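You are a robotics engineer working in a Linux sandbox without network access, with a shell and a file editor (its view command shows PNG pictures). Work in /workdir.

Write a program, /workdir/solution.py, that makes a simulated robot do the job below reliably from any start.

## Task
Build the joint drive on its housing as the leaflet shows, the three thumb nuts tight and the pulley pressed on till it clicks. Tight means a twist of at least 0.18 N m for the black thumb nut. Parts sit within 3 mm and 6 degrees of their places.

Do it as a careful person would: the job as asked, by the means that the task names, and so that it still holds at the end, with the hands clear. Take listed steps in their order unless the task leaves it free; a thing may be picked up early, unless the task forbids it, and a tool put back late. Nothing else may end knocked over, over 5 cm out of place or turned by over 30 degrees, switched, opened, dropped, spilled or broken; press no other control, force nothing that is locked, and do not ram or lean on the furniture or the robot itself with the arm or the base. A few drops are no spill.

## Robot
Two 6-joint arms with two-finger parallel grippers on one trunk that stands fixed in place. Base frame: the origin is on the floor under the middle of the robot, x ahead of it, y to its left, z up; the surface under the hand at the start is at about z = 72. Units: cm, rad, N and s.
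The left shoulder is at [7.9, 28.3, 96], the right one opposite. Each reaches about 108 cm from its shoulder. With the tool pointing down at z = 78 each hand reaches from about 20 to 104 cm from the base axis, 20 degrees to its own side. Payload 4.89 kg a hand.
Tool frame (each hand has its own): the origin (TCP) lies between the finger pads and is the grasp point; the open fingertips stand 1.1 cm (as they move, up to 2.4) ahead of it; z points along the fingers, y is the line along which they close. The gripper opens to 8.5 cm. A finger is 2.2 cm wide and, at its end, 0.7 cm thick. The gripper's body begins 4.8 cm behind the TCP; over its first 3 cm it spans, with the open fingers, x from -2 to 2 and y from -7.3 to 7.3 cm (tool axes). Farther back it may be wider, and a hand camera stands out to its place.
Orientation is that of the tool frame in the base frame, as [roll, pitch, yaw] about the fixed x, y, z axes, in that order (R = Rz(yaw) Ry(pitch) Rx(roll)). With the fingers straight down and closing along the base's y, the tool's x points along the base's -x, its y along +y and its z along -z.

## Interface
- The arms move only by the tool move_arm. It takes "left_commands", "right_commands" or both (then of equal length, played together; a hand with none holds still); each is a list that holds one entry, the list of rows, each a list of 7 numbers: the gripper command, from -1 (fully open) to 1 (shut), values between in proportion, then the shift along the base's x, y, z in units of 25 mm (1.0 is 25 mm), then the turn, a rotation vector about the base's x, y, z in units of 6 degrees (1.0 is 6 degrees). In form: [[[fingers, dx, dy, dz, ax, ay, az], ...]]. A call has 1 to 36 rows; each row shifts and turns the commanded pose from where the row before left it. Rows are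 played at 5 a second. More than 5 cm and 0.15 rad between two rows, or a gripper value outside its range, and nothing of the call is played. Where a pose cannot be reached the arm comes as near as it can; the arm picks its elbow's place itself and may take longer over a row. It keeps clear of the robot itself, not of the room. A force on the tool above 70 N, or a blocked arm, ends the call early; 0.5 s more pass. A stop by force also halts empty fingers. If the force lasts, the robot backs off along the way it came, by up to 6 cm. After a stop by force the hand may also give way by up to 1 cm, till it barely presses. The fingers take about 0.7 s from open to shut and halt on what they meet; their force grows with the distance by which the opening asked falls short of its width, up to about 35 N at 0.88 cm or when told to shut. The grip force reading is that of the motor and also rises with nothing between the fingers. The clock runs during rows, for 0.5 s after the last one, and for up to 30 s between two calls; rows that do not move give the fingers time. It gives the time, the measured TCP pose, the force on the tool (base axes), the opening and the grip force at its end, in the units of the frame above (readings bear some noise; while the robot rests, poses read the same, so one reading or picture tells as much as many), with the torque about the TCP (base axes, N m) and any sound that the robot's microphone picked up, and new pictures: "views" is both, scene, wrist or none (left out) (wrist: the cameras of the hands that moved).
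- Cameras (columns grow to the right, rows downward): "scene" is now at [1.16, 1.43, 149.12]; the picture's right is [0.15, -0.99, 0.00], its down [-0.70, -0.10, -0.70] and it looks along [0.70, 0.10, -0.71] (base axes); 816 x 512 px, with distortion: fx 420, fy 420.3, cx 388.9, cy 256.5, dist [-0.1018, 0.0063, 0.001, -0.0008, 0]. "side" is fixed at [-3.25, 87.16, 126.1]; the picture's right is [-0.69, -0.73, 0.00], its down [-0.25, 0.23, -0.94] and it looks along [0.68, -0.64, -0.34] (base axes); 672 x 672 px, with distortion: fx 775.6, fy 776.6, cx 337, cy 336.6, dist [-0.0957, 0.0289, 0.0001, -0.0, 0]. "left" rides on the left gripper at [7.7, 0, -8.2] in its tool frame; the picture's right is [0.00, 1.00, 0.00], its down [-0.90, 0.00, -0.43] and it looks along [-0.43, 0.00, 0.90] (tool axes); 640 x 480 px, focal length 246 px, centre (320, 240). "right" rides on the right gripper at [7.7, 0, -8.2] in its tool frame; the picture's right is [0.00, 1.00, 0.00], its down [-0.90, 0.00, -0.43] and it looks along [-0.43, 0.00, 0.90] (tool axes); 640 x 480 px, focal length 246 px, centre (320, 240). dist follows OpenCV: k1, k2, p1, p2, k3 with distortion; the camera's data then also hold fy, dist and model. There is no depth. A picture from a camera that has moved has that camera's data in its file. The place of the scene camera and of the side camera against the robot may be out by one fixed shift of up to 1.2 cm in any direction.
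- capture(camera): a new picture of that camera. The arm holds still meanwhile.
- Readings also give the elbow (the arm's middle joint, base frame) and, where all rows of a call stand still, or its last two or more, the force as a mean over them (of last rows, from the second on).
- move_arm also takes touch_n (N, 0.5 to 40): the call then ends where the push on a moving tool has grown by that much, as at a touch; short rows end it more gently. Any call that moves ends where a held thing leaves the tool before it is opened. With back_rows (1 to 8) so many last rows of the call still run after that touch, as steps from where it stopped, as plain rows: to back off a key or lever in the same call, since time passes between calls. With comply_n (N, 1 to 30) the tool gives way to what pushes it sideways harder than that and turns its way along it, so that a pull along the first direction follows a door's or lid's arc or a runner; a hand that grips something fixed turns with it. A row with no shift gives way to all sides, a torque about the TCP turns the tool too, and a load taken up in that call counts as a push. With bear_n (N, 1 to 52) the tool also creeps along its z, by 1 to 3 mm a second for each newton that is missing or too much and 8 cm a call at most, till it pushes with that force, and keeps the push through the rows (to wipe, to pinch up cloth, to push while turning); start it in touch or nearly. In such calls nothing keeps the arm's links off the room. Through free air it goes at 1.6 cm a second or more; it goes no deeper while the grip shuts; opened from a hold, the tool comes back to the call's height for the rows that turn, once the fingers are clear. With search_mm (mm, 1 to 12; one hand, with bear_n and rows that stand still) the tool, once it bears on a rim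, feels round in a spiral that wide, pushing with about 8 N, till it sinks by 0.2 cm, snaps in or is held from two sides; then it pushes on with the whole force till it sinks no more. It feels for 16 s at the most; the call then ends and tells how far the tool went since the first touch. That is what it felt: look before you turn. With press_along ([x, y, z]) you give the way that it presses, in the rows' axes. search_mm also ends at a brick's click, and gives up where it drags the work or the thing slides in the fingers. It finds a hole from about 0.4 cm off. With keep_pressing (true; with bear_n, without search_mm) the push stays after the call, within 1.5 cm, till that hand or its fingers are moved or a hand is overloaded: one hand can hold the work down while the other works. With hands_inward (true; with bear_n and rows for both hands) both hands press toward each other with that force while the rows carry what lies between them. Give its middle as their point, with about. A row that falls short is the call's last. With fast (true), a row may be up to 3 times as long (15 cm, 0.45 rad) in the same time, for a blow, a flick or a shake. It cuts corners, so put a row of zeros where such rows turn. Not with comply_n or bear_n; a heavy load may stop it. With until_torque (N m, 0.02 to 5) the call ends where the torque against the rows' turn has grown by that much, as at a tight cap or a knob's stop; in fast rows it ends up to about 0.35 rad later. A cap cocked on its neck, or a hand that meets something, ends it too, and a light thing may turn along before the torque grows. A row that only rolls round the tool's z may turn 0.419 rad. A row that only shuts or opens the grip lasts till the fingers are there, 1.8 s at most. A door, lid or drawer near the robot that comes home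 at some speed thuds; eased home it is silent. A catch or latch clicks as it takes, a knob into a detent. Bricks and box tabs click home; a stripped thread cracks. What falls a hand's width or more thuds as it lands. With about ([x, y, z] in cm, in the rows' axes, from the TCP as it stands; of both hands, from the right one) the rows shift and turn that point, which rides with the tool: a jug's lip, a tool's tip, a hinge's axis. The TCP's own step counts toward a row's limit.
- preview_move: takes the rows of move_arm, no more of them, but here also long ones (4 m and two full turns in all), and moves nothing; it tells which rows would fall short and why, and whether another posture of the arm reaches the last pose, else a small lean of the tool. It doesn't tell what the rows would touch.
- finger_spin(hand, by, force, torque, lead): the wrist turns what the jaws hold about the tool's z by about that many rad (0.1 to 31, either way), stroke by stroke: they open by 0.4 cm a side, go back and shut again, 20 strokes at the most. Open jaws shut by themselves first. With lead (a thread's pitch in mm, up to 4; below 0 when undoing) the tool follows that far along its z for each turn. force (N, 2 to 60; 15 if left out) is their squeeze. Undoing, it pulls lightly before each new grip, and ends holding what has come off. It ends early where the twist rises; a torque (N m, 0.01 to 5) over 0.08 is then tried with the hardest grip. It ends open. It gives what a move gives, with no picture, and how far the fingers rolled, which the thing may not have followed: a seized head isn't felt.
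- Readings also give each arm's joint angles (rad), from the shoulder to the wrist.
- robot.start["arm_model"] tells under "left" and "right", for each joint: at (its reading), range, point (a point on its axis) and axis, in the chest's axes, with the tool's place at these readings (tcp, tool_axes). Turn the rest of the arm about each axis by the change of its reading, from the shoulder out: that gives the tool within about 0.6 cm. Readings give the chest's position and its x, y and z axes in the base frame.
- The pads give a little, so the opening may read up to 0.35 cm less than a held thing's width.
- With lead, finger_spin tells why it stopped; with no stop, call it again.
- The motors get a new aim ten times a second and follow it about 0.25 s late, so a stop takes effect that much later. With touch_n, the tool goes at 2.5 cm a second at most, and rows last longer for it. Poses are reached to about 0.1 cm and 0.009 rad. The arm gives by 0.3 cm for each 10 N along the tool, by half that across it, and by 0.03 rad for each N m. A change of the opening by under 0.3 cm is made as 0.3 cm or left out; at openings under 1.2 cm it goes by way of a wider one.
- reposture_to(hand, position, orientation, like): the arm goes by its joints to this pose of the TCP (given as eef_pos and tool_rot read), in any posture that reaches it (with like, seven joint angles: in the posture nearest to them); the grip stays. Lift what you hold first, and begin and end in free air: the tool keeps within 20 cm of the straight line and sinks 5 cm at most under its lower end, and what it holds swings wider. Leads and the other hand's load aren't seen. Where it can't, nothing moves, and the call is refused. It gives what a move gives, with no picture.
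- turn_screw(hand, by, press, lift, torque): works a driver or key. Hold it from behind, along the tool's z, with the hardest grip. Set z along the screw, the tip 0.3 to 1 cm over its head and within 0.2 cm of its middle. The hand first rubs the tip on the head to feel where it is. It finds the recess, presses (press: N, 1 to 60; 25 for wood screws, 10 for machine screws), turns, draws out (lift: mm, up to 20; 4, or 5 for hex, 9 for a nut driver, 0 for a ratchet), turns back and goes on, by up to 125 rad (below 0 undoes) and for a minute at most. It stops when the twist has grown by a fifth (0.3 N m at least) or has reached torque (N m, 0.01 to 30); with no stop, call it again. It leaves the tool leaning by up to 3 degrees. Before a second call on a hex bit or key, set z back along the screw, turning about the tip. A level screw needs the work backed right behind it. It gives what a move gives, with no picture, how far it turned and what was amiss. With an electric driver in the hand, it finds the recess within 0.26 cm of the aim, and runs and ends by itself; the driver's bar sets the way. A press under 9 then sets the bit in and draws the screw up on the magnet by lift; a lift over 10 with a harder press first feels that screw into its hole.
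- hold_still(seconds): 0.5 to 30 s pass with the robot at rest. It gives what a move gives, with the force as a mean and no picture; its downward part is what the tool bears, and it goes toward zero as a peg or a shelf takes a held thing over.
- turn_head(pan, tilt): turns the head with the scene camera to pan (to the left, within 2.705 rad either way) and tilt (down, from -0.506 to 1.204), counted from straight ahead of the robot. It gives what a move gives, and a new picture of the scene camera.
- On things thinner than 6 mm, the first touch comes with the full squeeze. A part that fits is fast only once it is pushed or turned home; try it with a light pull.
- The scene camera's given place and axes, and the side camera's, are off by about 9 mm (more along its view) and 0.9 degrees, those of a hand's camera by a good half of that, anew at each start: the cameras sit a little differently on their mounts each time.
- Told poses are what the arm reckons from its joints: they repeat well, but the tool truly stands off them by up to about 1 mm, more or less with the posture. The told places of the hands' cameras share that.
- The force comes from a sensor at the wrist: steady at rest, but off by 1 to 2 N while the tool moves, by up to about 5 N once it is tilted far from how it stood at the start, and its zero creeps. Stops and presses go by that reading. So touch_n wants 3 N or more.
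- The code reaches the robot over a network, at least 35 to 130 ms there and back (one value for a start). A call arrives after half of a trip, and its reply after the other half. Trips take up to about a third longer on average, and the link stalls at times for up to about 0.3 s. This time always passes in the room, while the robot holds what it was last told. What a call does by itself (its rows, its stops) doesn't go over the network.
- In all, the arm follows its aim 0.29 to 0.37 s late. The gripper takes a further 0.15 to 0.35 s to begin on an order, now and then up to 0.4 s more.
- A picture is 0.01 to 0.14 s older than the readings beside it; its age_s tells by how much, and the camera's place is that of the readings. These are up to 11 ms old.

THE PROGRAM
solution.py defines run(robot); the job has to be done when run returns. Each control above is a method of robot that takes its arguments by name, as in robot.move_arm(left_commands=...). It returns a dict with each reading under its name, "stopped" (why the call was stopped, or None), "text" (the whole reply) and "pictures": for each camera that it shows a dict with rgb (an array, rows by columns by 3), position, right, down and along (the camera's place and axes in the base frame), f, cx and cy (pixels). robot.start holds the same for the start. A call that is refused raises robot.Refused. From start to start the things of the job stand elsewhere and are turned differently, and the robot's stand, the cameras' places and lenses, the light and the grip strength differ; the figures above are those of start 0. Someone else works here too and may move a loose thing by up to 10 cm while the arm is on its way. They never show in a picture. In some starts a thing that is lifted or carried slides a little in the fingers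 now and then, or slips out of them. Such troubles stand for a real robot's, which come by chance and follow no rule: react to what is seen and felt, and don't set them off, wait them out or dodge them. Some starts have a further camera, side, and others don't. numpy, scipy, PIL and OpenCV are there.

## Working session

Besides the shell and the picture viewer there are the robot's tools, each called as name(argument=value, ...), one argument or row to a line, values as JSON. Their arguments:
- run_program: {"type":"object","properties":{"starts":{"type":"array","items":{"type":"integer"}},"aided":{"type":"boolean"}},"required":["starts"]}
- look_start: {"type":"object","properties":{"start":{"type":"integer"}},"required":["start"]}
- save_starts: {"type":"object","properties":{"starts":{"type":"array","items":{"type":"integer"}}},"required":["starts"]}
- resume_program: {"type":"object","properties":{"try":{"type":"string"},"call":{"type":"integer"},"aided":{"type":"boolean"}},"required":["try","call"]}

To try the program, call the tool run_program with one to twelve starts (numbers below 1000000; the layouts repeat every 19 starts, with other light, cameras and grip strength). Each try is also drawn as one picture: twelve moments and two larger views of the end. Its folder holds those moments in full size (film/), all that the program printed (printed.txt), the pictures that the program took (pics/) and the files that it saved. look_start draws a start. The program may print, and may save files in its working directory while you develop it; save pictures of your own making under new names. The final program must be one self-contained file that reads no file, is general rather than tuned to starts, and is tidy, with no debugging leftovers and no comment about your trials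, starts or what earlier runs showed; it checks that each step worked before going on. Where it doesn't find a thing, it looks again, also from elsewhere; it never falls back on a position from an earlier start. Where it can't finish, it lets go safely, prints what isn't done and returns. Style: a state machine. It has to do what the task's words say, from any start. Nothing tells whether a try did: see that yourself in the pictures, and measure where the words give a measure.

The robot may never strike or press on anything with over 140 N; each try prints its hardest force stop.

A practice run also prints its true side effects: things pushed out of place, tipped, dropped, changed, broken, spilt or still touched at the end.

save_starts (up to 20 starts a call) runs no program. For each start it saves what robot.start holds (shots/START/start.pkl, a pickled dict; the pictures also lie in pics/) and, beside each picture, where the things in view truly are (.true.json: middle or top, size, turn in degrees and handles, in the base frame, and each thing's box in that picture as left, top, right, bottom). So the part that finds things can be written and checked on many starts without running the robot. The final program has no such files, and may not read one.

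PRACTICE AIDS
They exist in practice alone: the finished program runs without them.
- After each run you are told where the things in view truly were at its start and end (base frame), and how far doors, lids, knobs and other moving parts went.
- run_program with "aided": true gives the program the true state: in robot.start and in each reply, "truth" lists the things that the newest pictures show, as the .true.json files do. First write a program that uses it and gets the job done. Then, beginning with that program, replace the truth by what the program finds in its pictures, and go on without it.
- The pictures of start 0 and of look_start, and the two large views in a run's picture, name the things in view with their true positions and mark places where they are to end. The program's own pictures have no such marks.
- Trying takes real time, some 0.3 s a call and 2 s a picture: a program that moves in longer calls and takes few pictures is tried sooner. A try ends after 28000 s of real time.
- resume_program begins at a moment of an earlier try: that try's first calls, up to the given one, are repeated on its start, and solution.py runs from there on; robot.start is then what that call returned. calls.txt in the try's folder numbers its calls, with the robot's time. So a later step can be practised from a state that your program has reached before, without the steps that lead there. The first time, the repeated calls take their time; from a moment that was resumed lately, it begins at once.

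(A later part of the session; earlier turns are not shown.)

View /workdir/my/a.png

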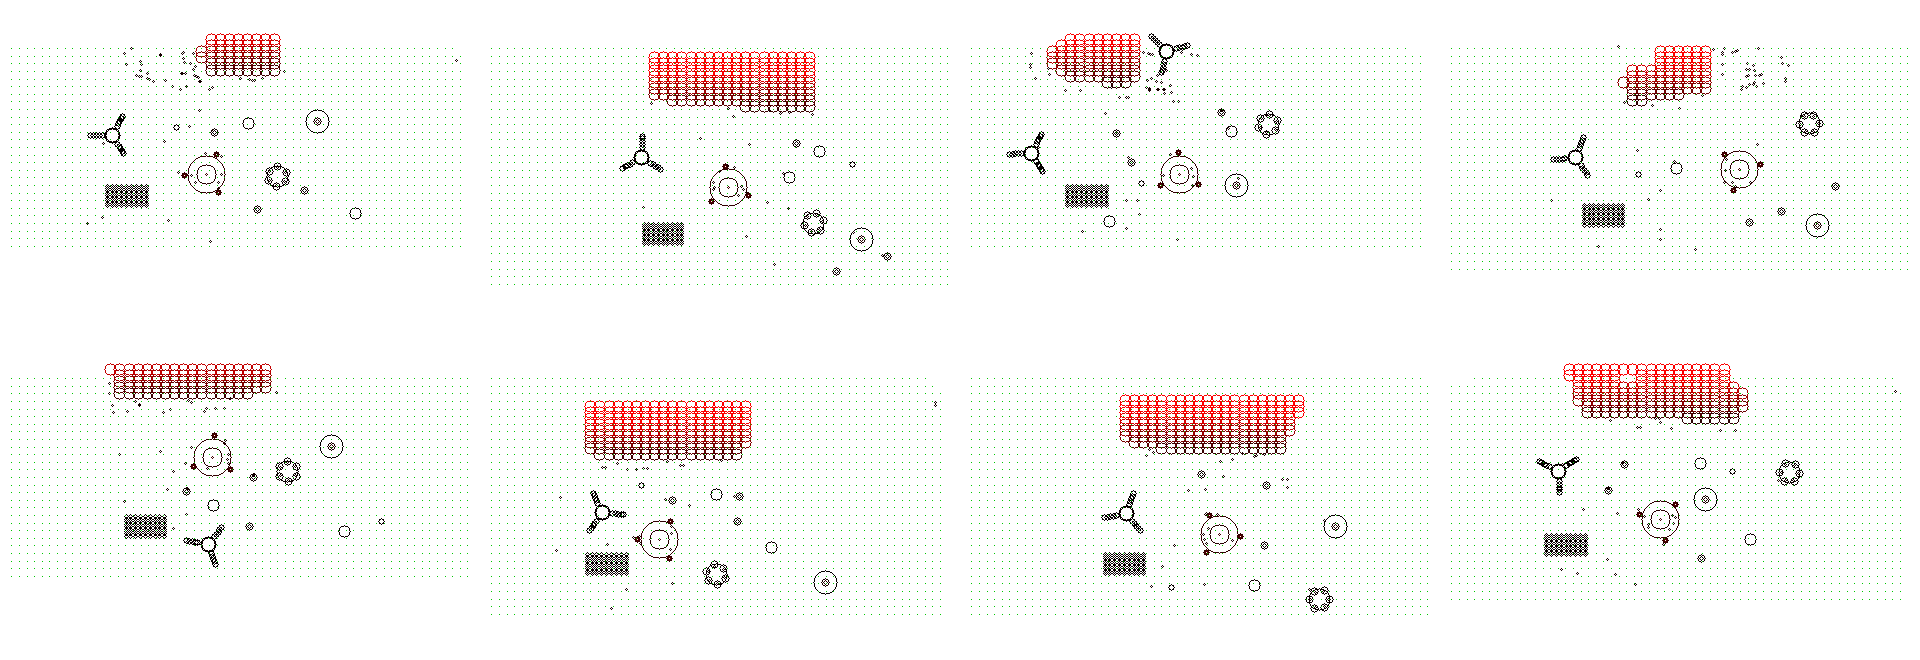

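```bash
cd /workdir; ls; ls my src; wc -l src/*; cat build.sh; cat src/00_head.py src/10_geometry.py
```

```text
__pycache__
build.sh
devlib.py
devrun.py
drive.py
drive_old.py
exp1.py
my
pics
runs
shots
solution.py
src
start0
my:
a.png
b.png
c1.py
c2.py
c3.py
cal0.py
cal019.pkl
cal1.py
cal2.py
cal_left0.npy
cal_right16.npy
dv.py
e1.py
e2.py
geo.py
layouts.pkl
leafrow0.png
leafrow1.png
leafrow2.png
m1.py
m2.py
m3.py
meas.py
scenes0.png
scenes12.png
scenes18.png
scenes6.png
t1.py
v1.py
v2.py
v3.py

src:
00_head.py
10_geometry.py
20_shapes.py
30_vision.py
35_bench.py
40_arm.py
   17 src/00_head.py
  103 src/10_geometry.py
  153 src/20_shapes.py
  159 src/30_vision.py
  188 src/35_bench.py
  126 src/40_arm.py
  746 total
#!/bin/bash
cd /workdir; cat src/*.py > drive.py
"""Builds the joint drive."""
import itertools
import math
from collections import namedtuple

import cv2
import numpy as np
from numpy.linalg import inv
from scipy import ndimage
from scipy.optimize import least_squares
from scipy.spatial import ConvexHull
from scipy.spatial.transform import Rotation

TAU = 2 * math.pi
TABLE_GUESS = 72.0


# ---------------------------------------------------------------- geometry

DOWN = np.diag([-1.0, 1.0, -1.0])


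def frame(position=(0, 0, 0), turn=(0, 0, 0)):
    """A 4 x 4 pose from a position and a rotation vector."""
    pose = np.eye(4)
    pose[:3, :3] = Rotation.from_rotvec(turn).as_matrix()
    pose[:3, 3] = position
    return pose


def upright(x, y, z, yaw=0.0):
    return frame((x, y, z), (0, 0, yaw))


def turned_by(pose, yaw):
    """A pose turned about the vertical through its origin."""
    return upright(*pose[:3, 3], yaw) @ frame(-pose[:3, 3]) @ pose


def apply(pose, points):
    return np.asarray(points, float) @ pose[:3, :3].T + pose[:3, 3]


def yaw_of(pose):
    return math.atan2(pose[1, 0], pose[0, 0])


def tilt_of(pose):
    return math.acos(min(1.0, pose[2, 2]))


def wrap(angle, period=TAU):
    return (angle + period / 2) % period - period / 2


def turns(count):
    return np.arange(count) * TAU / count


def polar(radius, angle):
    return np.stack([radius * np.cos(angle), radius * np.sin(angle)], -1)


def unit(vectors):
    return vectors / np.maximum(np.linalg.norm(vectors, axis=-1, keepdims=True), 1e-9)


def tool_frame(stance):
    """The tool's pose for a stance (x, y, z, yaw, lean); a lean points the fingers away from the camera."""
    x, y, z, yaw, lean = stance
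    pose = upright(x, y, z, yaw) @ frame(turn=(0, -lean, 0))
    pose[:3, :3] = pose[:3, :3] @ DOWN
    return pose


def stance_of(pose):
    yaw = math.atan2(-pose[0, 1], pose[1, 1])
    lean = math.atan2(pose[:2, 2] @ polar(1, yaw), -pose[2, 2])
    return np.array([*pose[:3, 3], yaw, lean])


def tip_reach(opening):
    """How far the fingertips stand ahead of the TCP at an opening."""
    return math.sqrt(5.75 ** 2 - (opening / 2 - 0.56) ** 2) - 3.35


def hits_columns(columns, eye, points, near, far, grow=0.0):
    """Whether the lines eye + t (point - eye), near < t < far, meet upright columns (x, y, r, low, high)."""
    if len(columns) == 0:
        return np.zeros(len(points), bool)
    way = (points - eye)[:, None, :]
    rise = np.where(np.abs(way[..., 2]) < 1e-6, 1e-6, way[..., 2])
    t_low, t_high = (columns[:, 3] - grow - eye[2]) / rise, (columns[:, 4] + grow - eye[2]) / rise
    first, last = np.maximum(np.minimum(t_low, t_high), near), np.minimum(np.maximum(t_low, t_high), far)
    offset = columns[:, :2] - eye[:2]
    nearest = (offset * way[..., :2]).sum(-1) / np.maximum((way[..., :2] ** 2).sum(-1), 1e-9)
    miss = np.clip(nearest, first, np.maximum(first, last))[..., None] * way[..., :2] - offset
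    return ((first < last) & ((miss ** 2).sum(-1) < (columns[:, 2] + grow) ** 2)).any(1)


def hits_boxes(boxes, eye, points):
    """Whether the lines from the eye to the points pass through boxes (least corner, greatest corner)."""
    way = (points - eye)[:, None, :]
    way = np.where(np.abs(way) < 1e-6, 1e-6, way)
    one, other = (boxes[:, 0] - eye) / way, (boxes[:, 1] - eye) / way
    first, last = np.minimum(one, other).max(-1), np.maximum(one, other).min(-1)
    return (np.maximum(first, 0) < np.minimum(last, 1)).any(1)


def finger_boxes(opening):
    """Boxes round the two fingers and the gripper's body, in the tool frame."""
    half, tip = opening / 2, tip_reach(opening)
    side = [((-1.15, half, tip - 3.9), (1.15, half + 0.8, tip + 0.05)),
            ((-1.0, half + 0.5, tip - 3.9), (1.0, half + 1.5, tip - 1.6)),
            ((-2.0, half - 0.3, tip - 6.0), (2.0, half + 3.2, tip - 3.7)),
            ((-2.0, 0.0, -8.0), (2.0, 5.9 + 0.35 * half, -3.6))]
    mirrored = [((a[0], -b[1], a[2]), (b[0], -a[1], b[2])) for a, b in side]
    return np.array(side + mirrored)
```

```bash
cd /workdir; cat src/20_shapes.py src/30_vision.py
```

```text
# ---------------------------------------------------------------- the parts

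PLATE = 5.5
PIN_RING = 4.0
POST_RING = 5.7
SHOULDER = 7.8
STUD_TOP = 9.2
THROW = 0.3
PEG_RING = 2.3
PIN_ANGLES = turns(7)
POST_ANGLES = TAU / 4 + turns(3)
PEG_ANGLES = TAU / 12 + turns(6)

# How a part's colour differs from what lies beside it, as (lighter, redder, bluer). ANY leaves that open.
ANY = (0, 0, 0)
DARK, LIGHT = (-0.6, 0, 0), (1.0, 0, 0)
ORANGE, RED, BLUE, BRASS = (0, 0.6, -0.5), (0, 1.0, -0.1), (0, -0.2, 0.6), (0, 0, -1.0)


class Wall:
    """An upright wall round a closed outline. Without height it is a mark or a hole's rim on a flat face."""

    def __init__(self, outline, low, high, tint, hollow=False, axis=None):
        ahead = unit(np.roll(outline, -1, 0) - np.roll(outline, 1, 0))
        self.outline, self.low, self.high, self.tint, self.axis = outline, low, high, tint, axis
        self.outward = ahead[:, ::-1] * ([-1, 1] if hollow else [1, -1])

    def samples(self, eye):
        """Points of the wall's silhouette, with the way along it and the way out of the part."""
        facing = ((eye[:2] - self.outline) * self.outward).sum(1) > 0
        lower, upper = facing == (eye[2] > self.low), facing == (eye[2] < self.high)
        chosen = np.r_[np.flatnonzero(lower), np.flatnonzero(upper)]
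        points = np.c_[self.outline[chosen], np.repeat([self.low, self.high], [lower.sum(), upper.sum()])]
        outward = np.c_[self.outward[chosen], np.zeros(len(points))]
        along = np.cross(outward, [0, 0, 1])
        if self.axis is not None and self.high - self.low > 0.7:
            centre, radius = self.axis
            offset = eye[:2] - centre
            distance = np.linalg.norm(offset)
            if distance > 3 * radius:
                heights = np.arange(self.low + 0.15, self.high - 0.1, 0.2)
                angles = math.atan2(offset[1], offset[0]) + np.array([-1, 1]) * math.acos(radius / distance)
                flank = np.repeat(polar(1, angles), len(heights), 0)
                points = np.r_[points, np.c_[centre + radius * flank, np.tile(heights, 2)]]
                outward = np.r_[outward, np.c_[flank, np.zeros(len(flank))]]
                along = np.r_[along, np.tile([0, 0, 1], (len(flank), 1))]
        return points, along, outward


def round_wall(centre, radius, low, high, tint, hollow=False):
    outline = np.asarray(centre) + polar(radius, turns(int(14 + 20 * radius)))
    return Wall(outline, low, high, tint, hollow, None if hollow else (np.asarray(centre), radius))


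def rim(centre, radius, height, tint):
    return round_wall(centre, radius, height, height, tint, hollow=True)


class Shape:
    """A kind of thing: the walls that pictures show of it, and columns (x, y, r, low, high) that fill it."""

    def __init__(self, name, walls, columns, symmetry=TAU):
        self.name, self.walls, self.columns, self.symmetry = name, walls, np.array(columns, float), symmetry
        self.radius = (np.hypot(*self.columns[:, :2].T) + self.columns[:, 2]).max()
        self.height = self.columns[:, 4].max()
        x, y, radius, low, high = self.columns.T[:, :, None, None]
        ring = polar(1, turns(12)).T
        self.rims = np.stack(np.broadcast_arrays(x + radius * ring[0], y + radius * ring[1],
                                                 np.concatenate([low, high], 1)), -1).reshape(-1, 24, 3)

    def edges(self, eye):
        """The edges seen from a point in the shape's frame: points, along, outward and tint of each sample."""
        parts = [wall.samples(eye) for wall in self.walls]
        points, along, outward = (np.concatenate(field) for field in zip(*parts))
        counts = [len(part[0]) for part in parts]
        tints = np.repeat([wall.tint for wall in self.walls], counts, 0)
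        flat = np.repeat([wall.low == wall.high for wall in self.walls], counts)
        lifted = points + np.where(flat[:, None], 0.05 * unit(eye - points), 0.1 * outward)
        hidden = hits_columns(self.columns, eye, lifted, 0, 1)
        hidden |= ~flat & hits_columns(self.columns, eye, lifted, 1, 9)
        return points[~hidden], along[~hidden], outward[~hidden], tints[~hidden]


def make_housing(open_holes):
    posts = polar(POST_RING, POST_ANGLES)
    stack = [(0.76, 0.04, 3.5), (0.87, 3.5, PLATE), (0.675, PLATE, SHOULDER)]
    walls = [round_wall((0, 0), 5.085, 4.3, PLATE, DARK)]
    walls += [round_wall(post, *piece, DARK) for post in posts for piece in stack]
    walls += [rim(polar(PIN_RING, PIN_ANGLES[k]), 0.5, PLATE, LIGHT) for k in open_holes]
    columns = [(0, 0, 5.1, 4.3, PLATE), (0, 0, 2.8, 0.6, 4.3), (0, 0, 0.35, PLATE, PLATE + 1.7)]
    columns += [(*post, *piece) for post in posts for piece in stack + [(0.3, SHOULDER, STUD_TOP)]]
    return Shape("housing", walls, columns)


def make_cam():
    keyhole = polar(0.47, turns(28))
    keyhole[:, 0] = np.minimum(keyhole[:, 0], 0.33) - THROW
    walls = [round_wall((0, 0), 0.96, 0.03, 0.97, BRASS), Wall(keyhole, 1.0, 1.0, BRASS, hollow=True)]
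    return Shape("cam", walls, [(0, 0, 0.96, 0, 1.0)])


def make_bearing():
    walls = [round_wall((0, 0), 1.4, 1.0, 1.0, RED), rim((0, 0), 1.2, 1.0, RED)]
    return Shape("bearing", walls, [(0, 0, 1.6, 0, 1.0)], 0)


def make_pin():
    return Shape("pin", [round_wall((0, 0), 0.39, 2.4, 2.4, ANY)], [(0, 0, 0.5, 0, 2.2), (0, 0, 0.39, 2.2, 2.4)], 0)


def make_disc():
    angles = turns(120)
    outline = polar(3.48 - 0.29 * np.cos(6 * angles) - 0.035 * np.cos(12 * angles), angles)
    columns = [(0, 0, 3.1, 0, 1.0)] + [(*lobe, 1.1, 0, 1.0) for lobe in polar(2.6, PEG_ANGLES)]
    columns += [(*peg, 0.4, 1.0, 2.2) for peg in polar(PEG_RING, PEG_ANGLES)]
    return Shape("disc", [Wall(outline, 0, 1.0, ORANGE), rim((0, 0), 1.62, 1.0, ANY)], columns, TAU / 6)


def make_flange():
    walls = [round_wall((0, 0), 3.4, 0, 0.7, BLUE)]
    walls += [rim(hole, 0.73, 0.7, BLUE) for hole in polar(PEG_RING, PEG_ANGLES)]
    return Shape("flange", walls, [(0, 0, 3.4, 0, 0.7), (0, 0, 1.2, 0.7, 3.0), (0, 0, 0.6, 3.0, 4.2)], TAU / 6)


def make_cover():
    flank = np.linspace((2.0, -1.1), (POST_RING, -0.85), 16, endpoint=False)
    end = (POST_RING, 0) + polar(0.85, np.linspace(-TAU / 4, TAU / 4, 13))
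    arm = np.r_[flank, end, flank[::-1] * (1, -1), polar(2.28, np.radians(np.linspace(36, 84, 9)))]
    outline = np.concatenate([arm @ upright(0, 0, 0, angle)[:2, :2].T for angle in POST_ANGLES])
    walls = [Wall(outline, 0, 0.55, ANY), rim((0, 0), 1.23, 1.75, ANY)]
    walls += [rim(hole, 0.3, 0.55, LIGHT) for hole in polar(POST_RING, POST_ANGLES)]
    columns = [(0, 0, 2.25, 0, 0.55), (0, 0, 1.9, 0.55, 1.75)]
    columns += [(*polar(out, angle), 0.85, 0, 0.55) for angle in POST_ANGLES for out in np.linspace(2.7, POST_RING, 5)]
    return Shape("cover", walls, columns, TAU / 3)


def make_nut():
    angles = turns(64)
    outline = polar(1.22 + 0.07 * np.cos(8 * angles) + 0.012 * np.cos(16 * angles), angles)
    walls = [Wall(outline, 0.8, 2.0, DARK), rim((0, 0), 0.34, 2.0, LIGHT)]
    return Shape("nut", walls, [(0, 0, 1.2, 0.8, 2.0), (0, 0, 0.7, 0, 0.8)], TAU / 8)


def make_pulley():
    walls = [round_wall((0, 0), 1.79, 0, 1.6, RED), rim((0, 0), 0.63, 1.6, RED)]
    return Shape("pulley", walls, [(0, 0, 1.79, 0, 1.6)], 0)


SHAPES = {shape.name: shape for shape in (
    make_housing(range(7)), make_cam(), make_bearing(), make_pin(), make_disc(), make_flange(), make_cover(),
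    make_nut(), make_pulley())}


# ---------------------------------------------------------------- fitting shapes to pictures

CAMERA_MOUNT = frame((7.68, 0, -8.2), (0, -0.4443, 0)) @ frame(turn=(0, 0, TAU / 4))
OPPONENT = np.array([[1 / 3, 1, -0.5], [1 / 3, -1, -0.5], [1 / 3, 0, 1]], np.float32)
ANY_SCALE = np.array([0.6, 2.0, 1.3], np.float32)

Thing = namedtuple("Thing", "shape pose")
Fit = namedtuple("Fit", "pose score")


def wood_colour(rgb):
    pixels = rgb[::4, ::4].reshape(-1, 3)
    warmth = (pixels[:, 0] - pixels[:, 2]) / (pixels.sum(1) + 1)
    wooden = pixels[(warmth > 0.09) & (warmth < 0.3) & (pixels.sum(1) > 250)]
    return np.median(wooden if len(wooden) else pixels + 1, 0)


def pick_out(image, pixels):
    """An image's values at pixels, which come as rows of (column, row) pairs."""
    return cv2.remap(image, pixels.astype(np.float32), None, cv2.INTER_LINEAR)


class View:
    """A hand camera's picture, balanced on the bench's wood, with the poses of the tool and of the camera."""

    def __init__(self, picture, opening, correction):
        rgb = picture["rgb"].astype(np.float32)
        self.balanced = cv2.GaussianBlur(rgb, (0, 0), 0.6) / wood_colour(rgb)
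        self.colours = self.balanced @ OPPONENT
        self.focal, self.centre = picture["f"], np.array([picture["cx"], picture["cy"]])
        self.told = np.eye(4)
        axes = np.c_[picture["right"], picture["down"], picture["along"]]
        self.told[:3, :3], self.told[:3, 3] = Rotation.from_matrix(axes).as_matrix(), picture["position"]
        self.tool = self.told @ inv(CAMERA_MOUNT)
        self.opening = opening
        self.correct(correction)

    def correct(self, correction):
        self.camera = self.told @ correction
        self.eye = self.camera[:3, 3]

    def project(self, points):
        local = (points - self.eye) @ self.camera[:3, :3]
        return self.centre + self.focal * local[..., :2] / np.maximum(local[..., 2:], 0.1)

    def shows(self, points, others=()):
        """Which points are in the picture and hidden neither by the fingers nor by other things."""
        pixels = self.project(points)
        seen = ((pixels > 4) & (pixels < np.array(self.colours.shape[1::-1]) - 5)).all(1)
        to_tool = inv(self.tool)
        seen &= ~hits_boxes(finger_boxes(self.opening), apply(to_tool, self.eye), apply(to_tool, points))
        for shape, pose in others:
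            to_shape = inv(pose)
            seen &= ~hits_columns(shape.columns, apply(to_shape, self.eye), apply(to_shape, points), 0, 0.985, 0.1)
        return seen

    def edges(self, shape, pose, others=()):
        """A shape's visible edge samples: points in its own frame, their pixels, outward normals and tints."""
        points, along, outward, tints = shape.edges(apply(inv(pose), self.eye))
        seen = self.shows(apply(pose, points), others)
        points, along, outward, tints = points[seen], along[seen], outward[seen], tints[seen]
        pixels, ahead, out = (self.project(apply(pose, points + 0.02 * way)) for way in (0, along, outward))
        normals = unit(ahead - pixels)[:, ::-1] * [1, -1]
        return points, pixels, normals * np.sign((normals * (out - pixels)).sum(1))[:, None], tints

    def match(self, shape, pose, others, span):
        """Finds each edge sample in the picture within span pixels: points, found pixels, normals, weights."""
        points, pixels, normals, tints = self.edges(shape, pose, others)
        if len(points) == 0:
            return points, pixels, normals, np.zeros(0)
        steps = np.arange(-span - 1.5, span + 1.51, 0.25)
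        profile = pick_out(self.colours, pixels[:, None] + steps[:, None] * normals[:, None])
        fall = contrast(-4 * ndimage.gaussian_filter1d(profile, 2.0, axis=1, order=1), tints)
        best = 6 + (fall * np.exp(-0.5 * (steps / span) ** 2))[:, 6:-6].argmax(1)
        rows = np.arange(len(points))
        for _ in range(3):
            before, peak, after = (fall[rows, best + k] for k in (-1, 0, 1))
            best += np.sign(after - before).astype(int) * (np.maximum(after, before) > peak)
        before, peak, after = (fall[rows, best + k] for k in (-1, 0, 1))
        between = np.clip(0.5 * (before - after) / np.minimum(before - 2 * peak + after, -1e-9), -0.5, 0.5)
        found = pixels + (steps[best] + 0.25 * between)[:, None] * normals
        return points, found, normals, np.clip((peak / (profile[rows, best, 0] + 0.3) - 0.012) / 0.04, 0, 1)


def contrast(difference, tints):
    """How well colour differences (inside less outside; samples by places by 3) agree with the samples' tints."""
    tinted = (difference * tints[:, None]).sum(-1)
    return np.where(tints.any(1)[:, None], tinted, np.linalg.norm(difference * ANY_SCALE, axis=-1))


def refine(views, shape, pose, spread, others=(), spans=(5, 3, 2, 1.5)):
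    """Fits a shape to the edges in views; spread is how far it may differ in shift and in turn (base axes)."""
    spread = np.array(spread, float) * [1, 1, 1, 1, 1, bool(shape.symmetry) or tilt_of(pose) > 1]
    free = np.flatnonzero(spread)
    start, change = pose, np.zeros(6)

    def moved(by):
        result = frame(turn=by[3:]) @ start
        result[:3, 3] = start[:3, 3] + by[:3]
        return result

    def errors(by):
        placed = moved(by)
        return np.concatenate([((view.project(apply(placed, points)) - found) * normals).sum(1)
                               for view, (points, found, normals, _) in zip(views, matches)])

    for span in spans:
        matches = [view.match(shape, moved(change), others, span) for view in views]
        strength = np.concatenate([match[3] for match in matches])
        if len(strength) < 8:
            return Fit(start, 0.0)
        for _ in range(5):
            error = errors(change)
            slope = np.stack([(errors(change + 1e-4 * np.eye(6)[k]) - error) / 1e-4 for k in free], 1)
            weight = strength / (1 + (error / (0.3 * span)) ** 2)
            prior = 1 / spread[free] ** 2
            change[free] -= np.linalg.solve(slope.T @ (weight[:, None] * slope) + np.diag(prior),
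                                            slope.T @ (weight * error) + prior * change[free])
    return Fit(moved(change), float(np.mean(strength * (np.abs(errors(change)) < 0.9))))


def sweep(view, shape, pose, reach, others=(), period=0.0):
    """The pose within reach of a guess, turned by up to a period, where a shape's edges show the most contrast."""
    step = max(1.6 * np.linalg.norm(pose[:3, 3] - view.eye) / view.focal, reach / 30)
    count = int(np.clip(period * shape.radius / (3 * step), 4, 60)) if period else 1
    best, best_pose = -np.inf, pose
    grid = np.arange(-round(reach / step), round(reach / step) + 1) * step
    shifts = np.stack([*np.meshgrid(grid, grid), np.zeros((len(grid),) * 2)], -1).reshape(-1, 3)
    for yaw in np.arange(count) * period / count:
        turned = turned_by(pose, yaw)
        points, _, normals, tints = view.edges(shape, turned, others)
        if len(points) < 8:
            continue
        keep = np.linspace(0, len(points) - 1, min(len(points), 120)).astype(int)
        pixels = view.project(apply(turned, points[keep])[:, None] + shifts)
        inside, outside = (pick_out(view.colours, pixels + side * normals[keep, None]) for side in (-1.5, 1.5))
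        agreement = np.tanh(contrast(inside - outside, tints[keep]) / (inside[..., 0] + 0.3) / 0.15).mean(0)
        if agreement.max() > best:
            best, best_pose = agreement.max(), frame(shifts[agreement.argmax()]) @ turned
    return best_pose


def calibrate(views, poses):
    """The camera's offset on its mount and the housing's pose, from views and the housing's fit in each."""
    housing = SHAPES["housing"]
    matches = [view.match(housing, pose, (), 1.5) for view, pose in zip(views, poses)]

    def errors(values):
        pose, correction = upright(*values[6:]), frame(values[:3], values[3:6])
        result = [values[:3] / 1.5, values[3:6] / 0.03]
        for view, (points, found, normals, strength) in zip(views, matches):
            view.correct(correction)
            result.append(((view.project(apply(pose, points)) - found) * normals).sum(1) * strength)
        return np.concatenate(result)

    best = least_squares(errors, np.r_[np.zeros(6), poses[0][:3, 3], yaw_of(poses[0])], loss="soft_l1", f_scale=0.3).x
    return frame(best[:3], best[3:6]), upright(*best[6:]), float(np.median(np.abs(errors(best))))
```

```bash
cd /workdir; cat src/35_bench.py src/40_arm.py
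```

```text
# ---------------------------------------------------------------- finding things on the bench

# Which pixels have a hue, by their lightness, redness and blueness against the wood.
HUES = {
    "wood": lambda light, red, blue: (abs(red) < 0.09) & (blue > -0.25) & (blue < 0.14) & (light > 0.4),
    "dark": lambda light, red, blue: (light < 0.62) & (blue > 0.06) & (blue < 0.6) & (abs(red) < 0.25),
    "white": lambda light, red, blue: (light > 0.72) & (blue > 0.2) & (blue < 0.7) & (abs(red) < 0.25),
    "teal": lambda light, red, blue: (red < -0.45) & (blue < 1.0),
    "blue": lambda light, red, blue: blue > 0.9,
    "orange": lambda light, red, blue: (red > 0.4) & (red < 0.95) & (blue < -0.55),
    "red": lambda light, red, blue: red > 0.95,
    "brass": lambda light, red, blue: (red < 0.35) & (blue < -0.36),
}

# Each kind's hue, the height and radius of a patch that has it, and the least share of that patch.
Looks = namedtuple("Looks", "hue height radius share")
LOOKS = {
    "housing": Looks("dark", PLATE, 4.6, 0.6),
    "cover": Looks("white", 0.8, 2.6, 0.35),
    "disc": Looks("orange", 1.0, 3.3, 0.35),
    "flange": Looks("blue", 0.7, 3.2, 0.35),
    "pulley": Looks("red", 1.2, 1.7, 0.4),
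    "nut": Looks("dark", 1.6, 1.1, 0.45),
    "cam": Looks("brass", 0.8, 0.9, 0.45),
    "bearing": Looks("odd", 0.8, 1.6, 0.7),
    "pin": Looks("odd", 0.8, 0.45, 0.7),
}
CELL = 0.2


def hue_map(view, hue, level):
    """How much each pixel has a hue, from 0 to 1; odd pixels are those that the wood's grain doesn't explain."""
    if hue != "odd":
        light, red, blue = cv2.split(view.colours)
        return HUES[hue](light, red / (light + 0.15), blue / (light + 0.15)).astype(np.float32)
    scale = view.focal / (view.eye[2] - level)
    wood, logs = hue_map(view, "wood", level), np.log(view.balanced + 0.1)
    around = cv2.GaussianBlur(np.dstack([logs * wood[..., None], wood]), (0, 0), 1.2 * scale)
    rest = cv2.GaussianBlur(logs, (0, 0), 0.15 * scale) - around[..., :3] / (around[..., 3:] + 1e-3)
    grain = rest[cv2.erode(wood, np.ones((9, 9))) > 0][::7]
    if len(grain) < 100:
        return np.ones_like(wood)
    for _ in range(3):
        whiten = inv(np.linalg.cholesky(np.cov(grain.T) + 1e-6 * np.eye(3))).T
        grain = grain[np.linalg.norm(grain @ whiten, axis=1) < 3.5]
    return np.clip((np.linalg.norm(rest @ whiten, axis=2) - 4) / 5, 0, 1).astype(np.float32)


class Chart:
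    """Views of a stretch of the bench, laid over each other on a grid. What is known gets masked out of them."""

    def __init__(self, views, level, low, high):
        self.views, self.level, self.hue_maps = views, level, {}
        self.cells = np.stack(np.meshgrid(*(np.arange(a, b, CELL) for a, b in zip(low, high)), indexing="ij"), -1)
        self.masks = [np.ones(view.colours.shape[:2], np.float32) for view in views]
        for view, mask in zip(views, self.masks):
            for box in finger_boxes(view.opening) + [[-0.1], [0.1]]:
                self.blot(mask, view.project(apply(view.tool, list(itertools.product(*box.T)))))

    @staticmethod
    def blot(mask, pixels):
        cv2.fillConvexPoly(mask, cv2.convexHull(np.clip(pixels, -9000, 9000).round().astype(np.int32)), 0)

    def hide(self, thing, margin=0.35):
        rims = thing.shape.rims
        middles = rims.mean(1, keepdims=True)
        rims = apply(thing.pose, rims + margin * unit((rims - middles) * [1, 1, 0]))
        for view, mask in zip(self.views, self.masks):
            for pixels in view.project(rims):
                self.blot(mask, pixels)

    def layers(self, hue, height):
        """For each view, the hue at a height over each cell, and how much the view counts there."""
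        if hue not in self.hue_maps:
            self.hue_maps[hue] = [hue_map(view, hue, self.level) for view in self.views]
        points = np.dstack([self.cells, np.full(self.cells.shape[:2], self.level + height)])
        values, weights = [], []
        for view, mask, image in zip(self.views, self.masks, self.hue_maps[hue]):
            pixels = view.project(points)
            values.append(pick_out(image, pixels))
            weights.append(pick_out(mask, pixels) * (1e3 / ((points - view.eye) ** 2).sum(-1)))
        return np.array(values), np.array(weights)

    def mean(self, hue, height):
        values, weights = self.layers(hue, height)
        return (values * weights).sum(0) / np.maximum(weights.sum(0), 1e-6)

    def spots(self, looks, allowed):
        """The places where a patch has a kind's hue, the likeliest first."""
        patch = round_patch(looks.radius)
        shares = cv2.filter2D(self.mean(looks.hue, looks.height), -1, patch / patch.sum(), borderType=0)
        ranks = cv2.GaussianBlur(shares, (0, 0), 0.3 / CELL) * (shares > looks.share) * allowed
        while ranks.max() > 0:
            spot = self.cells[np.unravel_index(ranks.argmax(), ranks.shape)]
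            ranks[np.linalg.norm(self.cells - spot, axis=-1) < 1.5 * looks.radius + 0.6] = 0
            yield spot

    def showing(self, point):
        """The views that show a point, the nearest first."""
        views = [view for view, mask in zip(self.views, self.masks)
                 if pick_out(mask, view.project(point)[None, None]) > 0.5]
        return sorted(views, key=lambda view: np.linalg.norm(view.eye - point))


def round_patch(radius):
    return cv2.getStructuringElement(cv2.MORPH_ELLIPSE, (2 * round(radius / CELL) + 1,) * 2)


def largest_region(mask, close, narrowest):
    """The largest piece of a mask once its gaps are closed and its narrow bits are gone."""
    mask = cv2.morphologyEx(mask.astype(np.uint8), cv2.MORPH_CLOSE, round_patch(close / 2))
    labels, count = ndimage.label(cv2.morphologyEx(mask, cv2.MORPH_OPEN, round_patch(narrowest / 2)))
    return labels == 1 + np.bincount(labels.ravel(), minlength=2)[1:].argmax()


def fixture(name, cells, radius, tops):
    """A thing that is no part of the drive, as columns on cells of the bench."""
    return Shape(name, [], np.column_stack(np.broadcast_arrays(*cells.T, radius, 0.0, tops)))


class Bench:
    """What stands on the bench, as far as pictures have shown it."""

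    def __init__(self):
        self.level = TABLE_GUESS
        self.outline = None
        self.fixtures = []
        self.housing = None
        self.built = []
        self.loose = []

    def assembly(self):
        if self.housing is None:
            return []
        return [Thing(SHAPES["housing"], self.housing)] + [Thing(s, self.housing @ seat) for s, seat in self.built]

    def things(self, without=None):
        fixtures = [Thing(shape, upright(0, 0, self.level)) for shape in self.fixtures]
        return fixtures + self.assembly() + [thing for thing in self.loose if thing is not without]

    def inset(self, points):
        """How far points lie inside the bench's outline."""
        return -(np.asarray(points) @ self.outline[:, :2].T + self.outline[:, 2]).max(-1)

    def map_fixtures(self, chart):
        """Finds the bench's outline, the leaflet, which leans back from its foot, and the flat pin rack."""
        top = largest_region(chart.mean("wood", 0) - chart.mean("odd", 0) > 0.6, 0, 3)
        self.outline = ConvexHull(chart.cells[top]).equations
        on_bench = self.inset(chart.cells) > 0
        paper = largest_region((chart.mean("white", 0) > 0.55) & on_bench, 3, 8)
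        rack = largest_region((chart.mean("teal", 1.0) > 0.5) & on_bench, 1.5, 3)
        self.fixtures = []
        if paper.any():
            foot = chart.cells[paper][:, 0].min()
            cells = (chart.cells + [1.2, 0])[::8, ::12][paper[::8, ::12]]
            cells = cells[cells[:, 0] < foot + 16]
            self.fixtures.append(fixture("leaflet", cells, 1.7, np.minimum(28, 1 + 2.3 * (cells[:, 0] - foot))))
        if rack.any():
            corners = cv2.boxPoints(cv2.minAreaRect(chart.cells[rack].astype(np.float32)))
            inner = corners + 0.7 * unit(corners.mean(0) - corners)
            cells = np.linspace(np.linspace(inner[0], inner[1], 9), np.linspace(inner[3], inner[2], 9), 9)
            self.fixtures.append(fixture("rack", cells.reshape(-1, 2), 0.7, 1.1))

    def recognise(self, chart, names):
        """Adds the things of these kinds that the chart shows and that aren't known yet."""
        for thing in self.things():
            chart.hide(thing)
        allowed = self.inset(chart.cells) > 1
        for name in names:
            looks = LOOKS[name]
            for spot in chart.spots(looks, allowed):
                views = chart.showing(np.r_[spot, self.level + looks.height])[:3]
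                if not views:
                    continue
                thing, score = self.identify(name, spot, views)
                DEBUG.append((name, spot, thing, score))
                if score > 0.4:
                    self.loose.append(thing)
                    chart.hide(thing)

    def identify(self, name, spot, views):
        shape, others = SHAPES[name], self.things()
        pose = sweep(views[0], shape, upright(*spot, self.level), 0.9 + 0.2 * shape.radius, others, shape.symmetry)
        fit = refine(views, shape, pose, (1, 1, 0, 0, 0, 0.3), others, spans=(3, 2, 1.5))
        return Thing(shape, fit.pose), fit.score


DEBUG = []
# ---------------------------------------------------------------- the arms

WIDE_OPEN = 8.5
ROW_SHIFT, ROW_TURN = 2.5, math.radians(6)


class Arm:
    """One arm with its gripper and camera. It keeps track of the commanded pose, since rows are relative."""

    def __init__(self, robot, name):
        self.robot, self.name, self.reading = robot, name, robot.start
        model = robot.start["arm_model"][name]
        joints, tcp = np.array(model["point"]), np.array(model["tcp"])
        self.base = joints[0] + robot.start["chest position"]
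        self.side_step = (tcp - joints[0]) @ model["axis"][1]
        self.span = sum(np.linalg.norm(np.cross(joints[b] - joints[a], model["axis"][1])) for a, b in ((1, 3), (3, 4)))
        self.wrist_link = abs((tcp - joints[5]) @ model["axis"][5])
        self.tool_length = abs((tcp - joints[5]) @ model["axis"][6])
        self.aim = self.pose
        self.asked_opening = WIDE_OPEN
        self.correction = np.eye(4)
        self.table = float(TABLE_GUESS)

    def read(self, key):
        return np.array(self.reading[f"{self.name}_{key}"], float)

    @property
    def pose(self):
        return frame(self.read("eef_pos"), Rotation.from_euler("xyz", self.read("tool_rot")).as_rotvec())

    @property
    def stance(self):
        return stance_of(self.aim)

    @property
    def opening(self):
        return float(self.read("opening"))

    def posture(self, stance):
        """The arm's heading, the reach it has to spare and the wrist's roll at a stance."""
        tool = tool_frame(stance)
        wrist = tool[:3, 3] - self.tool_length * tool[:3, 2] - self.base
        out = max(math.hypot(wrist[0], wrist[1]), abs(self.side_step))
        heading = math.atan2(wrist[1], wrist[0]) - math.asin(self.side_step / out)
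        link = unit(np.cross(tool[:3, 2], [-math.sin(heading), math.cos(heading), 0]))
        elbow_span = math.sqrt(max(0.0, ((wrist - self.wrist_link * link) ** 2).sum() - self.side_step ** 2))
        return heading, self.span - elbow_span, math.atan2(link @ tool[:3, 1], -link @ tool[:3, 0])

    def reaches(self, stance, spare=0.7):
        heading, left_over, roll = self.posture(stance)
        return spare < left_over < 52 and abs(roll) < 2.9 and abs(wrap(stance[3] - heading)) < 2.9

    def unwound(self, stance):
        """The stance with its yaw counted the way round that the wrist can turn."""
        heading = self.posture(stance)[0]
        return np.array([*stance[:3], heading + wrap(stance[3] - heading), stance[4]])

    def call(self, control, **arguments):
        self.reading = getattr(self.robot, control)(**arguments)
        return self.reading

    def move(self, *stances, opening=None, step=4.5, rest=0, **options):
        """Goes through stances in rows of at most step cm, then rests for some rows. Tells why it stopped, if so."""
        if opening is not None:
            self.asked_opening = min(opening, WIDE_OPEN)
        path, here = [], self.unwound(self.stance)
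        for there in map(self.unwound, stances):
            leg = there - here
            count = max(1, math.ceil(max(np.linalg.norm(leg[:3]) / step, np.linalg.norm(leg[3:]) / 0.14)))
            path += [tool_frame(here + leg * k / count) for k in range(1, count + 1)]
            here = there
        path += [path[-1] if path else self.aim] * rest
        for first in range(0, len(path), 36):
            stopped = self.play(path[first:first + 36], options)
            if stopped:
                return stopped
        return None

    def play(self, poses, options):
        poses = [self.aim] + poses
        fingers = 1 - 2 * self.asked_opening / WIDE_OPEN
        rows = [[fingers, *(b[:3, 3] - a[:3, 3]) / ROW_SHIFT,
                 *Rotation.from_matrix(b[:3, :3] @ a[:3, :3].T).as_rotvec() / ROW_TURN] for a, b in zip(poses, poses[1:])]
        reply = self.call("move_arm", **{f"{self.name}_commands": [np.array(rows).tolist()]}, **options)
        stopped = reply["stopped"] or ("out of reach" if "out of reach" in reply["text"] else None)
        self.aim = poses[-1]
        if stopped and "as far along as the tool got" in stopped:
            self.aim = self.nearest_on(poses)
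        elif stopped or "bear_n" in options:
            self.aim = self.pose
        elif np.linalg.norm(self.read("contact_force")) < 2.5:
            gap = self.pose[:3, 3] - self.aim[:3, 3]
            twist = Rotation.from_matrix(self.pose[:3, :3] @ self.aim[:3, :3].T).as_rotvec()
            share = 1.0 if np.linalg.norm(gap) > 0.25 else 0.2
            position = self.aim[:3, 3] + share * gap
            self.aim = frame(turn=share * twist) @ self.aim
            self.aim[:3, 3] = position
        return stopped

    def nearest_on(self, poses):
        """The pose on a played path where the tool has come to rest."""
        here, best = self.pose, None
        for a, b in zip(poses, poses[1:]):
            shift, twist = b[:3, 3] - a[:3, 3], Rotation.from_matrix(b[:3, :3] @ a[:3, :3].T).as_rotvec()
            gap = np.r_[here[:3, 3] - a[:3, 3], Rotation.from_matrix(here[:3, :3] @ a[:3, :3].T).as_rotvec()]
            leg = np.r_[shift, twist]
            share = np.clip(gap @ leg / max(leg @ leg, 1e-9), 0, 1)
            miss = np.linalg.norm(gap - share * leg)
            if best is None or miss < best[0]:
                pose = frame(turn=share * twist) @ a
                pose[:3, 3] = a[:3, 3] + share * shift
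                best = miss, pose
        return best[1]

    def shifted(self, dx=0.0, dy=0.0, dz=0.0):
        return self.stance + [dx, dy, dz, 0, 0]

    def set_fingers(self, opening):
        """Opens or shuts the fingers and waits till they are there."""
        return self.move(opening=opening, rest=1)

    def look(self):
        picture = self.robot.capture(camera=self.name)["pictures"][self.name]
        return View(picture, self.opening, self.correction)
```

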